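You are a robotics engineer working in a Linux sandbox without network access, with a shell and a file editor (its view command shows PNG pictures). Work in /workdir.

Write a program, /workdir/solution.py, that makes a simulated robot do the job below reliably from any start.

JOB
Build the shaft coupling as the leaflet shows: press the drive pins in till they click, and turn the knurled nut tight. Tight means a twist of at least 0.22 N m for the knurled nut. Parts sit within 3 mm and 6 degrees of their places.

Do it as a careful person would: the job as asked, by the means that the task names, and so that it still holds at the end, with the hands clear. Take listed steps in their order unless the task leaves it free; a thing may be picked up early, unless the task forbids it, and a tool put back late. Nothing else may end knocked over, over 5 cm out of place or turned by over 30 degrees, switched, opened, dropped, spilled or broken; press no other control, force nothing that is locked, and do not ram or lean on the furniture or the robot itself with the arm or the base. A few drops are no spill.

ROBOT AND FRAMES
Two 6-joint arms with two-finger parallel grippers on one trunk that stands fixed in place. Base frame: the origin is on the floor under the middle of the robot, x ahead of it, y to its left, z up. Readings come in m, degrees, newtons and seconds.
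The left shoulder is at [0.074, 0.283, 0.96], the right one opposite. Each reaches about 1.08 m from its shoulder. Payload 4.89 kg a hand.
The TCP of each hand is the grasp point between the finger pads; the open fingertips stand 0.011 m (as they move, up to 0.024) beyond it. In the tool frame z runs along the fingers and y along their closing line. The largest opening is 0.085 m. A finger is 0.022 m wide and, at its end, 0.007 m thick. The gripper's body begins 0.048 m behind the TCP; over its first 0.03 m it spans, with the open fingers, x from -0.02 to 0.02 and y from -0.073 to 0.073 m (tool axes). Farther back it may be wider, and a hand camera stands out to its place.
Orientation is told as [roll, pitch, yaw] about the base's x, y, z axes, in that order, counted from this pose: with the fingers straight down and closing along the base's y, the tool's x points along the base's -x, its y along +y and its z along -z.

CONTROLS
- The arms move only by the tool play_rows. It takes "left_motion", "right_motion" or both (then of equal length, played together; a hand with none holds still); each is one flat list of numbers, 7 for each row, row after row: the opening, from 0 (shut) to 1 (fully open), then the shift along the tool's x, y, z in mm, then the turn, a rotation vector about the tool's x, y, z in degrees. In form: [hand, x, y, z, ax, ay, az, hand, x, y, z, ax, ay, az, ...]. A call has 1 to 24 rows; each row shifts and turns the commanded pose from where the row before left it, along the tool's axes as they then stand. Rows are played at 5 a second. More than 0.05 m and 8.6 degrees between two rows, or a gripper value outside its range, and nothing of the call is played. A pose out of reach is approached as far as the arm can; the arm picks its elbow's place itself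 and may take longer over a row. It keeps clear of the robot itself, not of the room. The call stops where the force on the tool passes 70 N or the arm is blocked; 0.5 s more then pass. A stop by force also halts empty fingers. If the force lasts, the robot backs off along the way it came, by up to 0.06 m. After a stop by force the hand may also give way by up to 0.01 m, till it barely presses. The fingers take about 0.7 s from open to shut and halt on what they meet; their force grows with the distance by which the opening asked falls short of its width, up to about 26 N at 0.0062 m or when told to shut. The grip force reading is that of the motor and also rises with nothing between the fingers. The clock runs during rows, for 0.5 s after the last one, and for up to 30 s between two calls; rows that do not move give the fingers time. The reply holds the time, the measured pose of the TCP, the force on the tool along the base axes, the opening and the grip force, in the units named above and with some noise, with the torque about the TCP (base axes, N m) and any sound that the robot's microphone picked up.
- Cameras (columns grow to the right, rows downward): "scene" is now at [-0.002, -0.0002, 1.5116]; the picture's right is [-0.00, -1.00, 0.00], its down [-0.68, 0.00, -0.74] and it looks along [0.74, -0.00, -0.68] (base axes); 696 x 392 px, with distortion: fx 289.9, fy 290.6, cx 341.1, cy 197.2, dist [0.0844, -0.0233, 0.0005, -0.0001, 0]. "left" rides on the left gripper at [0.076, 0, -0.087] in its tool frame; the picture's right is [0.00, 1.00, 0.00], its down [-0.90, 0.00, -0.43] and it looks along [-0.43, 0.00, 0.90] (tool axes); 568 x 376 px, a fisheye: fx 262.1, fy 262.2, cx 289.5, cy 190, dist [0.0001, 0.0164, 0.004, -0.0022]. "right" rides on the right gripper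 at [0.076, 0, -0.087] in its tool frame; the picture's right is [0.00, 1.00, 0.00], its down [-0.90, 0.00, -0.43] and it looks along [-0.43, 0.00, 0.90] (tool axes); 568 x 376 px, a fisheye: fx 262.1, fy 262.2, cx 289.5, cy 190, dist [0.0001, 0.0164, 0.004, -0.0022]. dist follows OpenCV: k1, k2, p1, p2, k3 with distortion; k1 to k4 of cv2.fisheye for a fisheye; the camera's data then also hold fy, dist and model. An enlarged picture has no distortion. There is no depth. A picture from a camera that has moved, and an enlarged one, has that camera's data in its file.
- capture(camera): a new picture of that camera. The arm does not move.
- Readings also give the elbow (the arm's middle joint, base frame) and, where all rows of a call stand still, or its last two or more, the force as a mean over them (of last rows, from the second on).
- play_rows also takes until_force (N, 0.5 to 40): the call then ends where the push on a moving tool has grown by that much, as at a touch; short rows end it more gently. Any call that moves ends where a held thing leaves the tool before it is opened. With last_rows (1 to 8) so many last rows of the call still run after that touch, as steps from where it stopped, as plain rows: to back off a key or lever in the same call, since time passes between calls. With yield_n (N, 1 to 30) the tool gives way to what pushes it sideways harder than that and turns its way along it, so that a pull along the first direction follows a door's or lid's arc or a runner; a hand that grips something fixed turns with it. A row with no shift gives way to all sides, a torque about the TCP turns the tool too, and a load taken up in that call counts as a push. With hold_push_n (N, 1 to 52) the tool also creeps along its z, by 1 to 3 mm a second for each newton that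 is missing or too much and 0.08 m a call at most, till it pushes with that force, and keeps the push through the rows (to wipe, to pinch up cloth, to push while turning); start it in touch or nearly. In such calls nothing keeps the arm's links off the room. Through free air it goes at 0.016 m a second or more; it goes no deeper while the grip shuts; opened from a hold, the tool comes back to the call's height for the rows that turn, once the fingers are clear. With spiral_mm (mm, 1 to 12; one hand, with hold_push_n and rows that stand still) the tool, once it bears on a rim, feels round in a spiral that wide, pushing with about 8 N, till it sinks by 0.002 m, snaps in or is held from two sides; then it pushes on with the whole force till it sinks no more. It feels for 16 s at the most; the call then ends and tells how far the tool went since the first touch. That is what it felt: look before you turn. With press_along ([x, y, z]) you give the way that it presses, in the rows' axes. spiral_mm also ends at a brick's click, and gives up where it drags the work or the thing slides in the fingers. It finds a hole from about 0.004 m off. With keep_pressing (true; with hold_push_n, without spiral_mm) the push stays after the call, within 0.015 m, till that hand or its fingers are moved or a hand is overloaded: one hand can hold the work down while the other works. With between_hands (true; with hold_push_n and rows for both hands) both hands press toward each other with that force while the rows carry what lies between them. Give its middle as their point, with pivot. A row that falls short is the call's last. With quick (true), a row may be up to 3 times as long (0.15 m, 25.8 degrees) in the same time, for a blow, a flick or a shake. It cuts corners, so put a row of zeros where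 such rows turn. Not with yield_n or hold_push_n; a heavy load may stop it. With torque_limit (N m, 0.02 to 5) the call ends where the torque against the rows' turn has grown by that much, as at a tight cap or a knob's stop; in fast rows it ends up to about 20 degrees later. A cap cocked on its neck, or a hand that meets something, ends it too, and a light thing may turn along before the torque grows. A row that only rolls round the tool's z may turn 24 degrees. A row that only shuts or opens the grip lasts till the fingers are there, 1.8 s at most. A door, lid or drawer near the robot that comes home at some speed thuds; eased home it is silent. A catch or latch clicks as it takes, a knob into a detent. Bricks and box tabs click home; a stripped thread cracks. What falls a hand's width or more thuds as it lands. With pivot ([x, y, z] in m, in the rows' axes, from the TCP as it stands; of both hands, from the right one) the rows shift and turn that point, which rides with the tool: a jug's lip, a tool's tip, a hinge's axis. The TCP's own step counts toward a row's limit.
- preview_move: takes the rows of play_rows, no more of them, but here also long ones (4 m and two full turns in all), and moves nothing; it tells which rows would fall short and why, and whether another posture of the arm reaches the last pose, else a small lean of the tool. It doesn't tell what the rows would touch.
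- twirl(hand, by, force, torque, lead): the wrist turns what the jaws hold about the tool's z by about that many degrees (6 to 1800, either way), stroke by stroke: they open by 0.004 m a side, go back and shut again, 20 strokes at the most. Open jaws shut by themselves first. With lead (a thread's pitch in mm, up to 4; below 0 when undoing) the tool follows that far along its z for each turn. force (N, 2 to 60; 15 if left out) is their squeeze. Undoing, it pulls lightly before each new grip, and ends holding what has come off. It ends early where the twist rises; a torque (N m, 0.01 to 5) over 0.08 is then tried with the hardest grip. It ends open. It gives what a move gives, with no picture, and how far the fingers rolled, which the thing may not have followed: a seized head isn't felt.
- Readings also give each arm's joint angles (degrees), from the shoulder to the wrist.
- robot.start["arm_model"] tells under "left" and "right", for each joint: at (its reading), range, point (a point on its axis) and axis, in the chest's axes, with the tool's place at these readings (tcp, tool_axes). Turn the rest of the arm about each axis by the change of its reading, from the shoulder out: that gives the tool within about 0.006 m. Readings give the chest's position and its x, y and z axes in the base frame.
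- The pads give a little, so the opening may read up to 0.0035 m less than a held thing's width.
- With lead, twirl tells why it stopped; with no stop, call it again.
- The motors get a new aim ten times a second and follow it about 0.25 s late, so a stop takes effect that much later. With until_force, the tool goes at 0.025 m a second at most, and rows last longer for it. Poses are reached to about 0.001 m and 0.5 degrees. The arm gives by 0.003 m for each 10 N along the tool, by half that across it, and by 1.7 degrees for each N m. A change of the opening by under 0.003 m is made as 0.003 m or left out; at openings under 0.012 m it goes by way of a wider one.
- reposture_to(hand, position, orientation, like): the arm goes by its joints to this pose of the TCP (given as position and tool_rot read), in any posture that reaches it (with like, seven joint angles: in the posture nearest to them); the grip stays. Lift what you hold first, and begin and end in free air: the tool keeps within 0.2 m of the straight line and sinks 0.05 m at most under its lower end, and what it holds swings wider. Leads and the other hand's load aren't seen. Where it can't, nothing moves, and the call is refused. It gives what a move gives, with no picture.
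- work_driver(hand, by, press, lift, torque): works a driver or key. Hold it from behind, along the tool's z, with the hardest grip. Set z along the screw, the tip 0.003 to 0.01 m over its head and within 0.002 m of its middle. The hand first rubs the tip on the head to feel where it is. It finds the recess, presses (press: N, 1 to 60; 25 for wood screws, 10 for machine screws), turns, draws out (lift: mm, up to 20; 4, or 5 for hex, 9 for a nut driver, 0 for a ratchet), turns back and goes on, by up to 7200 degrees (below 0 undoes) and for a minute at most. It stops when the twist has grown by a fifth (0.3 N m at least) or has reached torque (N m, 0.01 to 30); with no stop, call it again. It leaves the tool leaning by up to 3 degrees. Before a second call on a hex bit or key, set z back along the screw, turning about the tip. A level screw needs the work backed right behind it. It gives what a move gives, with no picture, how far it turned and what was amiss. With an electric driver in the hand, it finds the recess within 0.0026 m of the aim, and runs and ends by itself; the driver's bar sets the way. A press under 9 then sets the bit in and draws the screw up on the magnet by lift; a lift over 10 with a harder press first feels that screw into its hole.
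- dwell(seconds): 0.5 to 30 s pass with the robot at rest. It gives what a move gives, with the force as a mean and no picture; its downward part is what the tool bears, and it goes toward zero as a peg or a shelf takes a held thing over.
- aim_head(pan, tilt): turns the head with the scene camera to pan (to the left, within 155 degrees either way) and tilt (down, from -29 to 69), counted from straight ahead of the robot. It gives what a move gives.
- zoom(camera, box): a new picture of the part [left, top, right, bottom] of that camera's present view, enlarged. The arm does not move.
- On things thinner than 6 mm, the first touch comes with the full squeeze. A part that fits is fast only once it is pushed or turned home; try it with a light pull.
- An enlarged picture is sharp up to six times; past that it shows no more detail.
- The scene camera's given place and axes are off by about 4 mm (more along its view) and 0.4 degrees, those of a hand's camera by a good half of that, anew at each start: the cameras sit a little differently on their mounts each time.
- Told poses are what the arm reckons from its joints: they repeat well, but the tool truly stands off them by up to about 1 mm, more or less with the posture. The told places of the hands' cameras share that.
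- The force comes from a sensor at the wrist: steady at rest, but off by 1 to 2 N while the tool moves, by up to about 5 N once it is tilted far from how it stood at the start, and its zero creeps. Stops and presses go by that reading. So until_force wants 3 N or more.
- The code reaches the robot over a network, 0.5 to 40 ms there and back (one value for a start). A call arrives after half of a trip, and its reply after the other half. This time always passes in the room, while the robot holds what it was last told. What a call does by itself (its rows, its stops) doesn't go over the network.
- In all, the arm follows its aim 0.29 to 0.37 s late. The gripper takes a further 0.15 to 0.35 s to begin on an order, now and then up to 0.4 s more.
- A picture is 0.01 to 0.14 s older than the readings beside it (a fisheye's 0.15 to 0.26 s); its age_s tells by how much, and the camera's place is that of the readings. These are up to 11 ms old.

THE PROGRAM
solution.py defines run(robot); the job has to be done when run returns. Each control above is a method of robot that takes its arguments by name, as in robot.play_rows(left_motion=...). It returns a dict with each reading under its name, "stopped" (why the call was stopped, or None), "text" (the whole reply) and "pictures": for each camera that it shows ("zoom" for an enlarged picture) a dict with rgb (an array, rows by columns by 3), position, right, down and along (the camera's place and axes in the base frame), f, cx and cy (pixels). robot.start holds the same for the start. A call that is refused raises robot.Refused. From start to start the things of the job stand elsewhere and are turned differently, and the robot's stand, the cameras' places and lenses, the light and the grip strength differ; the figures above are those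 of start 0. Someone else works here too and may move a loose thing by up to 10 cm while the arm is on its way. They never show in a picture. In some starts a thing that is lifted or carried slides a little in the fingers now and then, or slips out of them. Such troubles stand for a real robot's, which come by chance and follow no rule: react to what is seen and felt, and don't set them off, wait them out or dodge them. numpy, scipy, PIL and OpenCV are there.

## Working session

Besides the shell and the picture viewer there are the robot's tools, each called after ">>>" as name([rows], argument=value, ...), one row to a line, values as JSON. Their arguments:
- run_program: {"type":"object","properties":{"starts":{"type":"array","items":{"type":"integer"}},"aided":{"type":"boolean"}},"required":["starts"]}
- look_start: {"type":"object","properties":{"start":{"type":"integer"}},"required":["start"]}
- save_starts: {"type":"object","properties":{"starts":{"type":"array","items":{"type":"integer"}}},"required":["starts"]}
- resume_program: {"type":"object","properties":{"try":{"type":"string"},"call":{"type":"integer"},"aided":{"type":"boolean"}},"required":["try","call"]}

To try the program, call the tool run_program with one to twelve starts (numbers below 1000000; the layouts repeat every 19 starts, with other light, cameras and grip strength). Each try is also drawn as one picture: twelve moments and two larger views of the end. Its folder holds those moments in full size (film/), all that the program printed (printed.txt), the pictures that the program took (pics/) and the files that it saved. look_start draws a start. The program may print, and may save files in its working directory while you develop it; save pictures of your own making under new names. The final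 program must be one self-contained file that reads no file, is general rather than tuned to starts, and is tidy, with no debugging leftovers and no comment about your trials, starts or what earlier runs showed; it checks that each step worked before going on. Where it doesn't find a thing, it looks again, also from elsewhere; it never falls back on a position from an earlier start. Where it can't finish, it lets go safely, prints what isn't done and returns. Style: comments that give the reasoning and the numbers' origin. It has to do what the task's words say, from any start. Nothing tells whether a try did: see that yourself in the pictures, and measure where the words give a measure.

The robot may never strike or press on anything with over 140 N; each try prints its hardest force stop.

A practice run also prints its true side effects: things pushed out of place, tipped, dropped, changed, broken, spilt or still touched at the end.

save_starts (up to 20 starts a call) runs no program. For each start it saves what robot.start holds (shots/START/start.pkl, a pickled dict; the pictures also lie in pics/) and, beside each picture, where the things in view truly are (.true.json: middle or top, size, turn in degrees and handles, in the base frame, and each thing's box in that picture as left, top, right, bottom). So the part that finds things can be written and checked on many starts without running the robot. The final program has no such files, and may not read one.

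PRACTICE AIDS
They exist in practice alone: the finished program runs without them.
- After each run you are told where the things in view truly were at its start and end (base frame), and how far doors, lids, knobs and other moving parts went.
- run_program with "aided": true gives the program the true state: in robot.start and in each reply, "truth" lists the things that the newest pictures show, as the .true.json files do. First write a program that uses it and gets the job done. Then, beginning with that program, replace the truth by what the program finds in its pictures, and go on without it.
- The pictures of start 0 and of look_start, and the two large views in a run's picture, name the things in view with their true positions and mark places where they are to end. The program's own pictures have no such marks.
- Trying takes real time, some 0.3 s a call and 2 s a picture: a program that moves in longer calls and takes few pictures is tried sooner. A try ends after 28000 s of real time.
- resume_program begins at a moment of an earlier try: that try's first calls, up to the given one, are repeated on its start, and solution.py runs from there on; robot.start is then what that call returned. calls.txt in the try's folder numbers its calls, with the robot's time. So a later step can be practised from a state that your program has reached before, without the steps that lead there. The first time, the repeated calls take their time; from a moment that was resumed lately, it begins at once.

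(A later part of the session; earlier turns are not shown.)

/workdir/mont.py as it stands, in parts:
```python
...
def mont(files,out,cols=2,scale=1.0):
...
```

```bash
cd /workdir && ls -la . src dev runs && cat build.sh && cat src/a_geometry.py
```

```text
.:
total 104
drwxr-xr-x 10 agent agent  4096 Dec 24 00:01 .
drwxr-xr-x 22 root  root   4096 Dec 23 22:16 ..
drwxr-xr-x  2 agent agent  4096 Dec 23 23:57 __pycache__
-rwxr-xr-x  1 agent agent   195 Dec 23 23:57 build.sh
drwxr-xr-x  2 agent agent  4096 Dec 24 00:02 dev
-rw-r--r--  1 agent agent  4504 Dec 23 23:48 fit0.py
-rw-r--r--  1 agent agent   927 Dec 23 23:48 geo.py
-rw-r--r--  1 agent agent  4575 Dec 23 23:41 lib0.py
-rw-r--r--  1 agent agent   642 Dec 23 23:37 mont.py
drwxr-xr-x  2 agent agent  4096 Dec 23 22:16 pics
drwxr-xr-x 18 agent agent  4096 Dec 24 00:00 runs
drwxr-xr-x 27 agent agent  4096 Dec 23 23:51 shots
-rw-r--r--  1 agent agent 28966 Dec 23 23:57 solution.py
drwxr-xr-x  2 agent agent  4096 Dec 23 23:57 src
drwxr-xr-x  3 agent agent  4096 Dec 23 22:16 start0
drwxr-xr-x  2 agent agent  4096 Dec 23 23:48 tmp

dev:
total 16
drwxr-xr-x  2 agent agent 4096 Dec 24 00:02 .
drwxr-xr-x 10 agent agent 4096 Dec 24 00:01 ..
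-rw-r--r--  1 agent agent 1556 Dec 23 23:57 collect.py
-rw-r--r--  1 agent agent  159 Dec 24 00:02 load.py

runs:
total 72
drwxr-xr-x 18 agent agent 4096 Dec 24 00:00 .
drwxr-xr-x 10 agent agent 4096 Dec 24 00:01 ..
drwxr-xr-x  4 agent agent 4096 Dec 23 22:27 002_start0
drwxr-xr-x  4 agent agent 4096 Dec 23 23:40 003_start0
drwxr-xr-x  4 agent agent 4096 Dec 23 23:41 004_start0
drwxr-xr-x  4 agent agent 4096 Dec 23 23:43 005_start0
drwxr-xr-x  4 agent agent 4096 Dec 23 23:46 006_start0
drwxr-xr-x  4 agent agent 4096 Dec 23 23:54 008_start0
drwxr-xr-x  4 agent agent 4096 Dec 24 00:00 009_start1
drwxr-xr-x  4 agent agent 4096 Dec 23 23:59 009_start10
drwxr-xr-x  4 agent agent 4096 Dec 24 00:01 009_start12
drwxr-xr-x  4 agent agent 4096 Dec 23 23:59 009_start13
drwxr-xr-x  4 agent agent 4096 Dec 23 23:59 009_start15
drwxr-xr-x  4 agent agent 4096 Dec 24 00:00 009_start17
drwxr-xr-x  4 agent agent 4096 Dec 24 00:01 009_start18
drwxr-xr-x  4 agent agent 4096 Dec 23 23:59 009_start3
drwxr-xr-x  4 agent agent 4096 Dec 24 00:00 009_start5
drwxr-xr-x  4 agent agent 4096 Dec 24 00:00 009_start6

src:
total 40
drwxr-xr-x  2 agent agent  4096 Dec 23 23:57 .
drwxr-xr-x 10 agent agent  4096 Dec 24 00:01 ..
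-rw-r--r--  1 agent agent 14889 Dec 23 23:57 a_geometry.py
-rw-r--r--  1 agent agent  7437 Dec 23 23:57 b_vision.py
-rw-r--r--  1 agent agent  5084 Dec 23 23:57 c_robot.py
#!/bin/bash
# usage: build.sh extra.py ...   (concatenates the sources and any extra files into solution.py)
cd /workdir; cat src/[a-z]_*.py "$@" > solution.py; python3 -m py_compile solution.py
import itertools

import cv2
import numpy as np
from scipy.optimize import least_squares
from scipy.spatial.transform import Rotation

MM = 1e-3
X, Y, Z = np.eye(3)
HANDS = ("left", "right")
FINGERS_DOWN = np.diag([-1.0, 1.0, -1.0])  # the tool's axes at roll = pitch = yaw = 0


class Unfinished(Exception):
    """The job cannot go on; the text says why."""


# ---------------------------------------------------------------- poses


def unit(v):
    return v / np.maximum(np.linalg.norm(v, axis=-1, keepdims=True), 1e-12)


def heading(degrees):
    return np.array([np.cos(np.radians(degrees)), np.sin(np.radians(degrees)), 0.0])


def azimuth(v):
    return np.degrees(np.arctan2(v[1], v[0]))


def wrap(degrees, period=360.0):
    return (degrees + period / 2) % period - period / 2


def rot(vector):
    """Rotation matrix of a rotation vector in degrees."""
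    return cv2.Rodrigues(np.radians(np.asarray(vector, float)))[0]


def rotvec(R):
    return Rotation.from_matrix(R).as_rotvec(degrees=True)


def swing(a, b):
    """The shortest rotation from direction a to direction b."""
    axis = np.cross(a, b)
    return rot(unit(axis) * np.degrees(np.arctan2(np.linalg.norm(axis), a @ b)))


def pose(p=(0, 0, 0), R=np.eye(3)):
    T = np.eye(4)
    T[:3, :3], T[:3, 3] = R, p
    return T


def inverse(T):
    return pose(-T[:3, :3].T @ T[:3, 3], T[:3, :3].T)


def apply(T, points):
    return points @ T[:3, :3].T + T[:3, 3]


def shifted(T, by):
    return pose(T[:3, 3] + by, T[:3, :3])


def turned(T, R, about):
    return pose(about + R @ (T[:3, 3] - about), R @ T[:3, :3])


def gap(a, b):
    """Level distance between two points."""
    return float(np.hypot(a[0] - b[0], a[1] - b[1]))


# ---------------------------------------------------------------- solids


class Box:
    def __init__(self, T, half):
        self.T, self.half = T, np.asarray(half, float)
        self.middle, self.radius = T[:3, 3], float(np.linalg.norm(self.half))

    @classmethod
    def between(cls, low, high):
        low, high = np.array(low) * MM, np.array(high) * MM
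        return cls(pose((low + high) / 2), np.abs(high - low) / 2)

    def moved(self, T):
        return Box(T @ self.T, self.half)

    def distance(self, points):
        d = np.abs((points - self.middle) @ self.T[:3, :3]) - self.half
        return np.linalg.norm(np.maximum(d, 0), axis=-1) + np.minimum(d.max(-1), 0)

    def hides(self, points, eye):
        start = (points - self.middle) @ self.T[:3, :3]
        way = (eye - points) @ self.T[:3, :3] + 1e-12
        a, b = (-self.half - start) / way, (self.half - start) / way
        enter, leave = np.minimum(a, b).max(1), np.maximum(a, b).min(1)
        return (enter < leave) & (leave > 0) & (enter < 1)

    def skin(self, spacing):
        grid = np.stack(np.meshgrid(*[np.linspace(-h, h, int(2 * h / spacing) + 2) for h in self.half]), -1)
        grid = grid.reshape(-1, 3)
        return apply(self.T, grid[(np.abs(grid) > self.half - 1e-9).any(1)])


def circle(radius, z, n, x=0.0, y=0.0):
    """Points on a level circle, and its tangents there."""
    a = np.linspace(0, 2 * np.pi, n, endpoint=False)
    return (np.c_[x + radius * np.cos(a), y + radius * np.sin(a), np.full(n, z)],
            np.c_[-np.sin(a), np.cos(a), np.zeros(n)])


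HOLE_CIRCLE = 44 * MM  # radius on which the base's and the hub's six holes lie


class Shape:
    """A turned part. Each profile lists (height, radius) in mm from the foot up: the outside,
    the bore, and the mouths of the six holes."""

    def __init__(self, outer, bore=(), holes=()):
        self.outer, self.bore, self.holes = (np.reshape(p, (-1, 2)) * MM for p in (outer, bore, holes))
        self.foot, self.top = self.outer[0, 0], self.outer[-1, 0]
        self.radius = self.outer[:, 1].max()
        self.walls = [(z0, z1, r0) for (z0, r0), (z1, r1) in zip(self.outer, self.outer[1:]) if r0 == r1]
        # For distances the part is a stack of drums that take in the chamfers at their ends.
        self.drums = [(max(self.foot, z0 - c0), min(self.top, z1 + c1), r) for z0, z1, r in self.walls
                      for c0, c1 in [(self._chamfer(z0, r, -1), self._chamfer(z1, r, 1))]]
        centres = [(0, 0, z, r) for z, r in np.vstack([self.outer, self.bore])]
        centres += [(*(HOLE_CIRCLE * heading(60 * k))[:2], z, r) for z, r in self.holes for k in range(6)]
        rings = [circle(r, z, int(np.clip(r / (0.18 * MM), 28, 100)), x, y) for x, y, z, r in centres]
        self.points, self.tangents = (np.vstack(part) for part in zip(*rings))
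        self.skin = np.vstack([circle(r, z, int(8 + r / MM))[0] for z0, z1, r in self.drums
                               for z in np.linspace(z0, z1, int((z1 - z0) / (8 * MM)) + 2)])

    def _chamfer(self, z, r, way):
        k = int(np.flatnonzero((self.outer[:, 0] == z) & (self.outer[:, 1] == r))[0]) + way
        return abs(self.outer[k, 0] - z) if 0 <= k < len(self.outer) else 0.0

    def contains(self, points):
        """Which points lie in the material, by more than a hair."""
        hair = 0.04 * MM
        r, z = np.hypot(points[..., 0], points[..., 1]), points[..., 2]
        heights = self.outer[:, 0] + 1e-9 * np.arange(len(self.outer))
        limit = np.minimum(*(np.interp(z + d, heights, self.outer[:, 1], 0, 0) for d in (-hair, hair)))
        inside = r < limit - hair
        if len(self.bore):
            inside &= r > np.interp(z, *self.bore.T) + hair
        if len(self.holes):
            a = np.radians(wrap(np.degrees(np.arctan2(points[..., 1], points[..., 0])), 60))
            inside &= np.hypot(r * np.cos(a) - HOLE_CIRCLE, r * np.sin(a)) > np.interp(z, *self.holes.T) + hair
        return inside

    def edges(self, eye):
        """Points and tangents of all circular edges, and of the walls' outlines as seen from eye."""
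        points, tangents = [self.points], [self.tangents]
        for z0, z1, r in self.walls:
            if np.hypot(*eye[:2]) > r:
                # Seen nearly end on, a wall's outline is short in the picture and counts for little.
                z = np.linspace(z0, z1, 2 + int((z1 - z0) / MM * np.hypot(*unit(eye)[:2])))
                for side in (-1, 1):
                    a = azimuth(eye) + side * np.degrees(np.arccos(r / np.hypot(*eye[:2])))
                    points.append(r * heading(a) + z[:, None] * Z)
                    tangents.append(np.tile(Z, (len(z), 1)))
        return np.vstack(points), np.vstack(tangents)


def ring(radius, height, chamfer, bore, lead):
    return Shape([(0, radius - chamfer), (chamfer, radius), (height - chamfer, radius), (height, radius - chamfer)],
                 [(0, bore + lead), (lead, bore), (height - lead, bore), (height, bore + lead)])


# The parts' profiles, measured in enlarged pictures of the hand cameras. The base's heights
# count from the face of its flange.
SHAPES = {
    "base": Shape([(-18, 61), (-17, 62), (-1, 62), (0, 61), (0, 10), (50, 10), (52, 8), (52, 6), (71.5, 6),
                   (72.5, 5), (75, 5)], holes=[(-0.8, 5.3), (0, 6.1)]),
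    "drive pin": Shape([(0, 4), (1, 5), (12, 5), (12, 7.6), (12.4, 8), (15.6, 8), (16, 7.6), (16, 6), (38, 6),
                        (40, 4)]),
    "rubber bush": ring(11, 22, 1.5, 6.3, 1),
    "spacer ring": ring(19, 10, 0.6, 10.3, 1),
    "hub flange": Shape([(0, 61.4), (0.6, 62), (11.4, 62), (12, 61.4), (12, 25), (13, 24), (35, 24), (36, 23)],
                        [(0, 15.8), (1.5, 14.3), (35.2, 14.3), (36, 15.1)], [(11.4, 11.5), (12, 12.1)]),
    "collared bush": Shape([(0, 13), (1, 14), (30, 14), (30, 19.4), (30.6, 20), (37.4, 20), (38, 19.4)],
                           [(0, 11.5), (1.2, 10.3), (37.4, 10.3), (38, 10.9)]),
    "thick washer": ring(18, 9, 0.6, 6.4, 1),
    "knurled nut": ring(16.7, 16, 1.1, 6.2, 0.6),
}


class Part:
    """A turned part at a pose whose z runs from its foot to its top."""

    def __init__(self, kind, T):
        self.kind, self.shape, self.T = kind, SHAPES[kind], T
        self.foot, self.axis = T[:3, 3], T[:3, 2]
        self.middle = self.foot + self.axis * (self.shape.foot + self.shape.top) / 2
        self.radius = float(np.hypot(self.shape.radius, (self.shape.top - self.shape.foot) / 2))

    def moved(self, T):
        return Part(self.kind, T @ self.T)

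    def skin(self):
        return apply(self.T, self.shape.skin)

    def distance(self, points):
        local = (points - self.foot) @ self.T[:3, :3]
        r, z = np.hypot(local[..., 0], local[..., 1]), local[..., 2]
        best = np.inf
        for z0, z1, radius in self.shape.drums:
            a, b = r - radius, np.maximum(z0 - z, z - z1)
            best = np.minimum(best, np.hypot(np.maximum(a, 0), np.maximum(b, 0)) + np.minimum(np.maximum(a, b), 0))
        return best

    def hides(self, points, eye):
        """Walks each line of sight through the part's bounding sphere, finely at first."""
        way = unit(eye - points)
        along = ((self.middle - points) * way).sum(1)
        reach2 = self.radius ** 2 - ((self.middle - points) ** 2).sum(1) + along ** 2
        reach = np.sqrt(np.maximum(reach2, 0))
        near = (reach2 > 0) & (along + reach > 0)
        t0, t1 = np.maximum(along - reach, 0)[near, None], (along + reach)[near, None]
        t = t0 + (t1 - t0) * np.linspace(0.03, 1, 36) ** 2
        walk = points[near, None] + way[near, None] * t[..., None]
        hidden = np.zeros(len(points), bool)
        hidden[near] = self.shape.contains((walk - self.foot) @ self.T[:3, :3]).any(1)
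        return hidden


def clearance(points, things, most=0.05):
    """The least distance from the points to any of the things, up to most."""
    low, high = points.min(0), points.max(0)
    for thing in things:
        if np.linalg.norm(thing.middle - np.clip(thing.middle, low, high)) < thing.radius + most:
            most = min(most, float(thing.distance(points).min()))
    return most


# ---------------------------------------------------------------- the hand


def tip_reach(opening):
    """How far the fingertips stand beyond the TCP: they swing on links of 57.5 mm, which gives
    the 11 mm (open) to 24 mm that the manual names."""
    return np.sqrt(0.0575 ** 2 - (opening / 2 - 0.0057) ** 2) - 0.033


def hand_boxes(opening):
    """The gripper in its tool frame (mm; from the manual, and from side views of the hand)."""
    w, tip = opening / 2 / MM, tip_reach(opening) / MM

    def link(y0, z0, y1, z1, half_width):
        R = rot(X * -np.degrees(np.arctan2(y1 - y0, z1 - z0)))
        return Box(pose(np.array([0, y0 + y1, z0 + z1]) / 2 * MM, R),
                   np.array([half_width, 6, np.hypot(y1 - y0, z1 - z0) / 2]) * MM)

    finger = [Box.between((-11, w, tip - 37.5), (11, w + 7, tip)),  # pad
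              Box.between((-7.5, w + 7, tip - 40), (7.5, w + 13.5, tip - 6)),  # its backing
              Box.between((-13.5, w + 1, tip - 57), (13.5, w + 31, tip - 39)),  # knuckle
              link(13, -82, w + 6, tip - 52, 19.5), link(61, -84, w + 25, tip - 51, 13.5)]
    body = [Box.between((-18, -25, -70), (18, 25, -48)), Box.between((-18, -62, -100), (18, 62, -66)),
            Box.between((-52, -16, -120), (-30, 16, -82)),  # plug housing
            Box(pose(np.array([82, 0, -98]) * MM, rot(Y * -25.5)), np.array([13, 13, 13]) * MM),  # camera
            Box.between((35, -6, -120), (72, 6, -98))]  # its bracket
    return finger + [box.moved(pose(R=rot(Z * 180))) for box in finger] + body


class HandModel:
    """Point clouds of the gripper's surface, kept by opening to the millimetre."""

    clouds = {}

    @classmethod
    def points(cls, opening):
        key = round(opening / MM)
        if key not in cls.clouds:
            boxes = hand_boxes(key * MM)
            fine = [box.skin(6 * MM) for k, box in enumerate(boxes) if k in (0, 1, 5, 6)]
            coarse = [box.skin(13 * MM) for k, box in enumerate(boxes) if k not in (0, 1, 5, 6)]
            barrel = [circle(38 * MM, z * MM, 16)[0] for z in range(-98, -243, -16)]
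            cls.clouds[key] = np.vstack(fine), np.vstack(coarse + barrel)
        return cls.clouds[key]


class Kinematics:
    """Closed-form joints of one arm, in the posture in which the arms stand: elbow up, wrist
    behind the hand. The lengths come from the robot's own arm model."""

    def __init__(self, start, hand):
        model = start["arm_model"][hand]
        point, axis = np.array(model["point"]), np.array(model["axis"])
        self.root = point[0] + start["chest position"]
        self.side = -np.sign(axis[0][2])  # the two arms mirror each other
        self.limits = np.array(model["range"])[[0, 1, 3, 4, 5, 6]]
        across = axis[1]
        self.upper = np.linalg.norm(np.cross(point[3] - point[1], across))
        self.fore = np.linalg.norm(np.cross(point[4] - point[3], across))
        self.offset = (point[5] - point[0]) @ across
        self.elbow_offset = (point[4] - point[0]) @ across
        self.wrist = abs((point[6] - point[5]) @ axis[5])
        self.hand = abs((np.array(model["tcp"]) - point[5]) @ axis[6])

    def solve(self, T, margin=1.0):
        """(joint angles, centres of the wrist's and forearm's housings), or None. With margin 1
        the elbow stays bent by 16 degrees and every joint 8 degrees off its stops."""
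        z = T[:3, 2]
        wrist = T[:3, 3] - self.hand * z
        d = wrist - self.root
        if np.hypot(d[0], d[1]) < 0.25:
            return None
        plane = azimuth(d) - np.degrees(np.arcsin(self.offset / np.hypot(d[0], d[1])))
        out, across = heading(plane), heading(plane + 90)
        if abs(z @ across) > 0.9:  # too near the wrist's singular posture
            return None
        link = unit(np.cross(z, across))
        r, h = (d - self.wrist * link) @ out, (d - self.wrist * link)[2]
        cos_elbow = (r * r + h * h - self.upper ** 2 - self.fore ** 2) / (2 * self.upper * self.fore)
        if cos_elbow > np.cos(np.radians(16 * margin)):
            return None
        elbow = np.arccos(max(cos_elbow, -1))
        shoulder = np.arctan2(r, h) - np.arctan2(self.fore * np.sin(elbow), self.upper + self.fore * cos_elbow)
        q = np.degrees([-self.side * np.radians(plane), shoulder, elbow,
                        shoulder + elbow + np.arctan2(link[2], link @ out),
                        np.pi / 2 + self.side * np.arcsin(z @ across),
                        self.side * np.arctan2(np.cross(link, T[:3, 0]) @ z, -link @ T[:3, 0])])
        if (q < self.limits[:, 0] + 8 * margin).any() or (q > self.limits[:, 1] - 8 * margin).any():
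            return None
        first = wrist - self.wrist * link
        beside = first + (self.elbow_offset - self.offset) * across
        bend = self.root + self.elbow_offset * across + self.upper * (np.sin(shoulder) * out + np.cos(shoulder) * Z)
        return q, np.vstack([wrist, first, (first + beside) / 2, np.linspace(beside, bend, 5)])
```

```bash
cd /workdir && cat src/b_vision.py src/c_robot.py dev/collect.py dev/load.py mont.py
```

```text
# ---------------------------------------------------------------- pictures


def sample(image, pixels):
    """Bilinear look-up of an image at pixels (..., 2)."""
    flat = np.ascontiguousarray(pixels.reshape(-1, pixels.shape[-2], 2), np.float32)
    return cv2.remap(image, flat, None, cv2.INTER_LINEAR).reshape(pixels.shape[:-1] + image.shape[2:])


class View:
    """An enlarged (hence undistorted) picture, with its camera and its edge maps."""

    def __init__(self, picture, mount=np.eye(4), hiders=()):
        self.rgb = np.asarray(picture["rgb"], np.float32)
        self.f, self.centre = picture["f"], np.array([picture["cx"], picture["cy"]])
        axes = np.array([picture["right"], picture["down"], picture["along"]]).T
        self.told = pose(picture["position"], Rotation.from_matrix(axes).as_matrix())
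        self.set_mount(mount)
        self.hiders = list(hiders)
        smooth = cv2.GaussianBlur(self.rgb, (0, 0), 1.0)
        gx, gy = cv2.Sobel(smooth, -1, 1, 0) / 8, cv2.Sobel(smooth, -1, 0, 1) / 8
        xx, xy, yy = (gx * gx).sum(2), (gx * gy).sum(2), (gy * gy).sum(2)
        self.tensor = np.dstack([xx, xy, yy])
        # Most of a picture is plain, so the median gradient is its grain. Edges well above that
        # count alike, whatever their contrast: (cos, sin) of twice their normal's angle.
        self.grain = 4 * float(np.median(xx + yy)) + 1.5
        self.lines = np.dstack([xx - yy, 2 * xy]) / (xx + yy + self.grain)[..., None]
        self.soft_lines = cv2.GaussianBlur(self.lines, (0, 0), 1.0)

    def set_mount(self, mount):
        """mount: the camera's true pose within its told one."""
        self.T = self.told @ mount
        self.eye = self.T[:3, 3]

    def project(self, points):
        local = (points - self.eye) @ self.T[:3, :3]
        return local[..., :2] / np.maximum(local[..., 2:], 1e-3) * self.f + self.centre

    def on_plane(self, pixels, height):
        way = (np.asarray(pixels, float) - self.centre) / self.f @ self.T[:3, :2].T + self.T[:3, 2]
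        return self.eye + way * (height - self.eye[2]) / np.minimum(way[..., 2:], -1e-3)

    def pixel_size(self, point):
        return float((point - self.eye) @ self.T[:3, 2]) / self.f

    def shows(self, points, hiders=(), border=4):
        pixels = self.project(points)
        seen = ((pixels > border) & (pixels < np.array(self.rgb.shape[1::-1]) - 1 - border)).all(1)
        for thing in [*self.hiders, *hiders]:
            seen[seen] = ~thing.hides(points[seen], self.eye)
        return seen

    def outline(self, parts, hiders=(), stride=1):
        """The visible edge points of the parts, and the edges' normals in the picture."""
        edges = []
        for part in parts:
            points, tangents = part.shape.edges(apply(inverse(part.T), self.eye))
            edges.append((apply(part.T, points), tangents @ part.T[:3, :3].T))
        points, tangents = (np.vstack(e)[::stride] for e in zip(*edges))
        seen = self.shows(points, [*hiders, *parts])
        points, tangents = points[seen], tangents[seen]
        along = unit(self.project(points + 0.01 * MM * tangents) - self.project(points))
        return points, np.c_[-along[:, 1], along[:, 0]]

    def agreement(self, pixels, normals, lines):
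        """Mean agreement, -1 to 1, of the picture's edges with the expected ones."""
        doubled = np.c_[normals[:, 0] ** 2 - normals[:, 1] ** 2, 2 * normals[:, 0] * normals[:, 1]]
        return (sample(lines, pixels) * doubled.astype(np.float32)).sum(-1).mean(-1)

    def score(self, parts, hiders=()):
        points, normals = self.outline(parts, hiders)
        return float(self.agreement(self.project(points), normals, self.lines)) if len(points) > 20 else 0.0

    def search(self, parts, span, hiders=(), ways=(X, Y), step=2.0):
        """The shift along two ways, within span, that best lays the parts' edges on the picture's."""
        points, normals = self.outline(parts, hiders, stride=1 + sum(len(p.shape.points) for p in parts) // 400)
        if len(points) < 15:
            return -1.0, np.zeros(3)
        pixels, grids = self.project(points), []
        rates = [(self.project(points + way * MM) - pixels) / MM for way in ways]
        for rate in rates:
            n = int(span * np.linalg.norm(rate, axis=1).mean() / step) + 1
            grids.append(np.linspace(-span, span, 2 * min(n, 45) + 1))
        shifts = np.stack(np.meshgrid(*grids), -1).reshape(-1, 2)
        moved = pixels.astype(np.float32) + np.tensordot(shifts.astype(np.float32), np.float32(rates), 1)
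        scores = self.agreement(moved, normals, self.soft_lines)
        return float(scores.max()), shifts[scores.argmax()] @ np.array(ways)

    def match(self, points, normals, reach):
        """For each edge point the nearest strong edge along its normal: (found, pixels)."""
        steps = np.arange(-reach, reach + 0.1, 0.5)
        pixels = self.project(points)
        xx, xy, yy = np.moveaxis(sample(self.tensor, pixels[:, None] + normals[:, None] * steps[:, None]), -1, 0)
        nx, ny = normals[:, :1], normals[:, 1:]
        power = xx * nx * nx + 2 * xy * nx * ny + yy * ny * ny
        strength = np.sqrt(np.maximum(power, 0))
        a, b, c = strength[:, :-2], strength[:, 1:-1], strength[:, 2:]
        peak = (b > a) & (b >= c) & (power > np.maximum(self.grain, 0.7 * (xx + yy)))[:, 1:-1]
        k = np.argmax(peak * np.sqrt(b) * np.exp(-(steps[1:-1] / reach) ** 2), 1)
        a, b, c, found = (v[np.arange(len(k)), k] for v in (a, b, c, peak))
        offset = steps[k + 1] + 0.25 * (a - c) / np.minimum(a - 2 * b + c, -1e-6)
        return found, pixels + normals * offset[:, None]

    def refine(self, parts, slack, hiders=(), frame=np.eye(3), about=None):
        """The rigid motion that fits the parts' edges to the picture. slack: how far the parts may
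        be off along (mm) and about (degrees) the frame's axes; 0 locks that freedom."""
        slack, total = np.asarray(slack, float), np.eye(4)
        free = np.flatnonzero(slack)
        about = parts[0].middle if about is None else about

        def motion(x):
            full = np.zeros(6)
            full[free] = x
            return shifted(turned(np.eye(4), rot(frame @ full[3:]), about), frame @ full[:3] * MM)

        x = np.zeros(len(free))
        for reach in (4, 3, 2, 2):
            points, normals = self.outline([part.moved(total) for part in parts], hiders)
            if len(points) < 20:
                break
            found, pixels = self.match(points, normals, reach)
            rest, pixels, normals = apply(inverse(total), points[found]), pixels[found], normals[found]
            x = robust_fit(lambda v: ((self.project(apply(motion(v), rest)) - pixels) * normals).sum(1),
                           x, slack[free], reach / 4)
            total = motion(x)
        return total


def robust_fit(errors, x, slack, spread):
    """Gauss-Newton with Cauchy weights on errors(x), in pixels; slack holds x near 0. Neighbouring
    edge points err together, so they are weighed as if good to 2 pixels each."""
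    for _ in range(6):
        e = errors(x)
        J = np.transpose([(errors(x + 0.01 * d) - e) / 0.01 for d in np.eye(len(x))])
        weight = 0.25 / (1 + (e / spread) ** 2)
        x = x - np.linalg.solve(J.T @ (J * weight[:, None]) + np.diag(slack ** -2.0),
                                J.T @ (weight * e) + x / slack ** 2)
    return x


# ---------------------------------------------------------------- the robot

FULL_OPENING = 0.085
# A hand's camera in its tool frame, from the manual: columns are right, down and along.
HAND_CAMERA = pose([0.076, 0, -0.087], np.array([[0, -0.9026, -0.4305], [1, 0, 0], [0, -0.4305, 0.9026]]))


def picture_box(camera, T, points):
    """The box round the points in a camera's own, distorted picture; T is the camera's pose."""
    local = (points - T[:3, 3]) @ T[:3, :3]
    off = np.arctan2(np.hypot(local[:, 0], local[:, 1]), local[:, 2])
    k = camera["dist"]
    if camera["model"] == "fisheye":
        r = off * (1 + sum(k[i] * off ** (2 * i + 2) for i in range(4)))
    else:
        r = np.tan(np.minimum(off, 1.0))
        r = r * (1 + k[0] * r ** 2 + k[1] * r ** 4)
    pixels = unit(local[:, :2]) * r[:, None] * camera["f"] + [camera["cx"], camera["cy"]]
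    size = np.array(camera["rgb"].shape[1::-1])
    low = np.clip(pixels.min(0) - 1, 0, size - 24)
    high = np.clip(pixels.max(0) + 1, low + 24, size)
    return [int(v) for v in (*low, *high)]


def tilt_and_spin(R):
    """A tool orientation as (rotation vector that tilts it off the plumb, yaw before that)."""
    tilt = swing(-Z, R[:, 2])
    return rotvec(tilt), azimuth(-(tilt.T @ R)[:, 0])


def tool_axes(tilt, spin):
    return rot(tilt) @ rot(Z * spin) @ FINGERS_DOWN


class Arm:
    """One arm: its readings, its rows and its camera."""

    def __init__(self, cell, hand):
        self.cell, self.hand = cell, hand
        self.kinematics = Kinematics(cell.robot.start, hand)
        self.lens = cell.robot.start["pictures"][hand]
        self.mount = np.eye(4)
        self.asked = self.opening  # the opening last ordered
        self.held = None  # the part in the fingers, in the tool frame

    @property
    def T(self):
        turn = Rotation.from_euler("xyz", self.cell.reading[self.hand + "_tool_rot"], degrees=True)
        return pose(self.cell.reading[self.hand + "_position"], turn.as_matrix() @ FINGERS_DOWN)

    @property
    def opening(self):
        return self.cell.reading[self.hand + "_gripper_width"]

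    @property
    def force(self):
        return np.array(self.cell.reading[self.hand + "_force"])

    def play(self, rows, **options):
        """Plays rows of (shift, turn), 24 to a call; returns why it stopped, if it did."""
        grip = float(np.clip(self.asked / FULL_OPENING, 0, 1))
        for k in range(0, len(rows), 24):
            flat = [float(v) for row in rows[k:k + 24] for v in (grip, *row)]
            stopped = self.cell.call("play_rows", **{self.hand + "_motion": flat}, **options)["stopped"]
            if stopped:
                return stopped
        return None

    def move(self, *goals, step=0.04, rest=2, **options):
        """Goes straight from pose to pose, then rests so that readings and pictures are settled."""
        T, rows = self.T, []
        for goal in goals:
            turn, shift, R = rotvec(T[:3, :3].T @ goal[:3, :3]), goal[:3, 3] - T[:3, 3], T[:3, :3]
            n = int(max(np.linalg.norm(shift) / step, np.linalg.norm(turn) / 8.0)) + 1
            for _ in range(n):
                rows.append((*(shift @ R / n / MM), *(turn / n)))
                R = R @ rot(turn / n)
            T = goal
        return self.play(rows + [np.zeros(6)] * rest, **options)

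    def settle(self, goal, within=0.4 * MM):
        """The joints stick a little, so a pose is corrected once or twice by what it reads."""
        for _ in range(3):
            miss = inverse(self.T) @ goal
            if np.linalg.norm(miss[:3, 3]) < within and np.linalg.norm(rotvec(miss[:3, :3])) < 0.4:
                break
            self.move(goal, step=0.01)

    def grip(self, opening, rest=0):
        self.asked = opening
        self.play([np.zeros(6)])
        if rest:
            self.play([np.zeros(6)] * rest)

    def look(self, points):
        """An enlarged picture from the hand's camera that takes in the points."""
        T = self.T
        box = picture_box(self.lens, T @ HAND_CAMERA, points)
        picture = self.cell.call("zoom", camera=self.hand, box=box)["pictures"]["zoom"]
        boxes = [Box(T @ box.T, box.half + 0.6 * MM) for box in hand_boxes(self.opening)]
        view = View(picture, self.mount, boxes[:12])
        view.tool = T
        return view

    def way_to(self, goal):
        """Poses from here to the goal. The tool spins the way round that its last joint allows."""
        ends = []
        for T in (self.T, goal):
            tilt, spin = tilt_and_spin(T[:3, :3])
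            solved = self.kinematics.solve(T, margin=0)
            q = solved[0] if solved else np.array(self.cell.reading[self.hand + "_joint angles"])[[0, -1]]
            roughly = self.kinematics.side * (q[-1] - q[0])
            ends.append(np.r_[T[:3, 3], tilt, roughly + wrap(spin - roughly)])
        change = ends[1] - ends[0]
        n = int(max(np.linalg.norm(change[:3]) / 0.038, np.linalg.norm(change[3:]) / 7.0)) + 1
        return [pose(v[:3], tool_axes(v[3:6], v[6])) for v in np.linspace(*ends, n + 1)[1:]]

import pickle
class Cell0:
    def __init__(s,robot):
        s.robot=robot; s.reading=dict(robot.start); s.arms={h:Arm(s,h) for h in HANDS}
    def call(s,name,**kw):
        r=getattr(s.robot,name)(**kw); s.reading.update(r); return r
def run(robot):
    c=Cell0(robot); D={'start':robot.start,'tiles':[],'hand':[]}
    for h,a in c.arms.items():
        q=a.kinematics.solve(a.T)[0]; err=np.abs(q-np.array(c.reading[h+'_joint angles'])[[0,1,3,4,5,6]]).max()
        if err>1: print('IK',err)
        a.move(*a.way_to(pose([0.42,0.56*a.kinematics.side,1.0],FINGERS_DOWN)))
    c.call('aim_head',pan=0,tilt=43)
    cam=c.call('capture',camera='scene')['pictures']['scene']; D['scene']=cam
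    T=pose(cam['position'],np.array([cam['right'],cam['down'],cam['along']]).T)
    def tile(x0,x1,y0,y1,z=.79):
        P=np.array(list(itertools.product((x0,x1),(y0,y1),(.74,z))))
        D['tiles'].append(c.call('zoom',camera='scene',box=picture_box(cam,T,P))['pictures']['zoom'])
    tile(.55,1.15,-.5,.5,1.1)
    for x0,x1 in((.55,.83),(.80,1.15)):
        for y0,y1 in((-.62,-.18),(-.22,.22),(.18,.62)): tile(x0,x1,y0,y1)
    a=c.arms['left']
    for p in ([.70,.3,.98],[.72,.05,.98]):
        a.move(*a.way_to(pose(p,FINGERS_DOWN)))
        P=np.array(list(itertools.product((p[0]-.13,p[0]+.17),(p[1]-.16,p[1]+.16),(.74,.78))))
        box=picture_box(a.lens,a.T@HAND_CAMERA,P)
        D['hand'].append((c.call('zoom',camera='left',box=box)['pictures']['zoom'],a.T,a.opening))
    D['truth']=c.reading.get('truth')
    pickle.dump(D,open('survey.pkl','wb'))
import glob,pickle,sys
sys.path.insert(0,'/workdir')
exec(''.join(open(f).read() for f in sorted(glob.glob('/workdir/src/[a-z]_*.py'))))
from mont import mont
import sys, cv2, numpy as np
def mont(files,out,cols=2,scale=1.0):
    ims=[cv2.imread(f) if isinstance(f,str) else f for f in files]
    if scale!=1: ims=[cv2.resize(i,None,fx=scale,fy=scale,interpolation=cv2.INTER_AREA if scale<1 else cv2.INTER_CUBIC) for i in ims]
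    h=max(i.shape[0] for i in ims); w=max(i.shape[1] for i in ims)
    rows=(len(ims)+cols-1)//cols
    M=np.zeros((rows*h,cols*w,3),np.uint8)
    for k,i in enumerate(ims):
        M[(k//cols)*h:(k//cols)*h+i.shape[0],(k%cols)*w:(k%cols)*w+i.shape[1]]=i
    cv2.imwrite(out,M)
if __name__=='__main__':
    mont(sys.argv[4:],sys.argv[1],int(sys.argv[2]),float(sys.argv[3]))
```

```bash
cd /workdir && cat > dev/show_survey.py <<'E'
exec(open('dev/load.py').read())
n=sys.argv[1]
D=pickle.load(open(f'runs/009_start{n}/survey.pkl','rb'))
ims=[t['rgb'][...,::-1].copy() for t in D['tiles']]
mont([ims[0],D['scene']['rgb'][...,::-1].copy()],'tmp/ov.png',2)
mont([ims[k] for k in (6,5,4,3,2,1)],'tmp/tiles.png',3)
mont([ims[k] for k in (6,5,4,3,2,1)][::1],'tmp/tiles.png',3)
mont([ims[k] for k in (6,5,4,3,2,1)],'tmp/tiles.png',3)
mont([ims[k] for k in (6,5,4,3,2,1)],'tmp/tiles.png',3)
mont([ims[k] for k in (6,5,4,3,2,1)],'tmp/tiles.png',3)
E
python3 dev/show_survey.py 3; ls runs/009_start3 runs/009_start3/pics; python3 -c "
import pickle
D=pickle.load(open('runs/009_start3/survey.pkl','rb'))
for t in D['truth']: print(t)
"
```

```text
runs/009_start3:
calls.txt
film
film.png
pics
printed.txt
solution.py
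survey.pkl

runs/009_start3/pics:
000_left.json
000_left.png
000_right.json
000_right.png
000_scene.json
000_scene.png
005_scene.json
005_scene.png
006_zoom.json
006_zoom.png
007_zoom.json
007_zoom.png
008_zoom.json
008_zoom.png
009_zoom.json
009_zoom.png
010_zoom.json
010_zoom.png
011_zoom.json
011_zoom.png
012_zoom.json
012_zoom.png
014_zoom.json
014_zoom.png
017_zoom.json
017_zoom.png
{'name': 'rubber bush', 'centre': [0.689, 0.102, 0.751], 'size': [0.022, 0.022, 0.022], 'yaw': 64.0, 'tilt': 0, 'foot_top_z': [0.74, 0.762]}
{'name': 'rubber bush', 'centre': [0.637, 0.031, 0.751], 'size': [0.022, 0.022, 0.022], 'yaw': 65.0, 'tilt': 0, 'foot_top_z': [0.74, 0.762]}
{'name': 'rubber bush', 'centre': [0.881, 0.083, 0.751], 'size': [0.022, 0.022, 0.022], 'yaw': -39.0, 'tilt': 0, 'foot_top_z': [0.74, 0.762]}
{'name': 'rubber bush', 'centre': [0.881, -0.03, 0.751], 'size': [0.022, 0.022, 0.022], 'yaw': -155.0, 'tilt': 0, 'foot_top_z': [0.74, 0.762]}
{'name': 'rubber bush', 'centre': [0.642, -0.014, 0.751], 'size': [0.022, 0.022, 0.022], 'yaw': 63.0, 'tilt': 0, 'foot_top_z': [0.74, 0.762]}
{'name': 'rubber bush', 'centre': [0.961, -0.111, 0.751], 'size': [0.022, 0.022, 0.022], 'yaw': -150.0, 'tilt': 0, 'foot_top_z': [0.74, 0.762]}
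{'name': 'spacer ring', 'centre': [0.73, -0.208, 0.745], 'size': [0.038, 0.038, 0.01], 'yaw': 27.0, 'tilt': 0, 'foot_top_z': [0.74, 0.75]}
{'name': 'hub flange', 'centre': [0.874, -0.246, 0.758], 'size': [0.124, 0.124, 0.036], 'yaw': -4.0, 'tilt': 0, 'foot_top_z': [0.74, 0.776]}
{'name': 'collared bush', 'centre': [0.746, -0.309, 0.759], 'size': [0.04, 0.04, 0.038], 'yaw': -57.0, 'tilt': 0, 'foot_top_z': [0.74, 0.778]}
{'name': 'thick washer', 'centre': [0.666, -0.277, 0.744], 'size': [0.036, 0.036, 0.009], 'yaw': 163.0, 'tilt': 0, 'foot_top_z': [0.74, 0.749]}
{'name': 'drive pin', 'centre': [0.93, -0.02, 0.76], 'size': [0.016, 0.016, 0.04], 'yaw': -137.0, 'tilt': 0, 'foot_top_z': [0.74, 0.78]}
{'name': 'drive pin', 'centre': [0.913, 0.02, 0.748], 'size': [0.016, 0.016, 0.04], 'yaw': 89.0, 'tilt': 95, 'foot_top_z': [0.736, 0.76]}
{'name': 'drive pin', 'centre': [0.956, 0.194, 0.76], 'size': [0.016, 0.016, 0.04], 'yaw': 170.0, 'tilt': 0, 'foot_top_z': [0.74, 0.78]}
{'name': 'drive pin', 'centre': [0.914, 0.265, 0.76], 'size': [0.016, 0.016, 0.04], 'yaw': -3.0, 'tilt': 0, 'foot_top_z': [0.74, 0.78]}
{'name': 'drive pin', 'centre': [0.779, 0.094, 0.747], 'size': [0.016, 0.016, 0.04], 'yaw': 160.0, 'tilt': 95, 'foot_top_z': [0.735, 0.76]}
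{'name': 'drive pin', 'centre': [0.743, 0.297, 0.76], 'size': [0.016, 0.016, 0.04], 'yaw': 174.0, 'tilt': 0, 'foot_top_z': [0.74, 0.78]}
```

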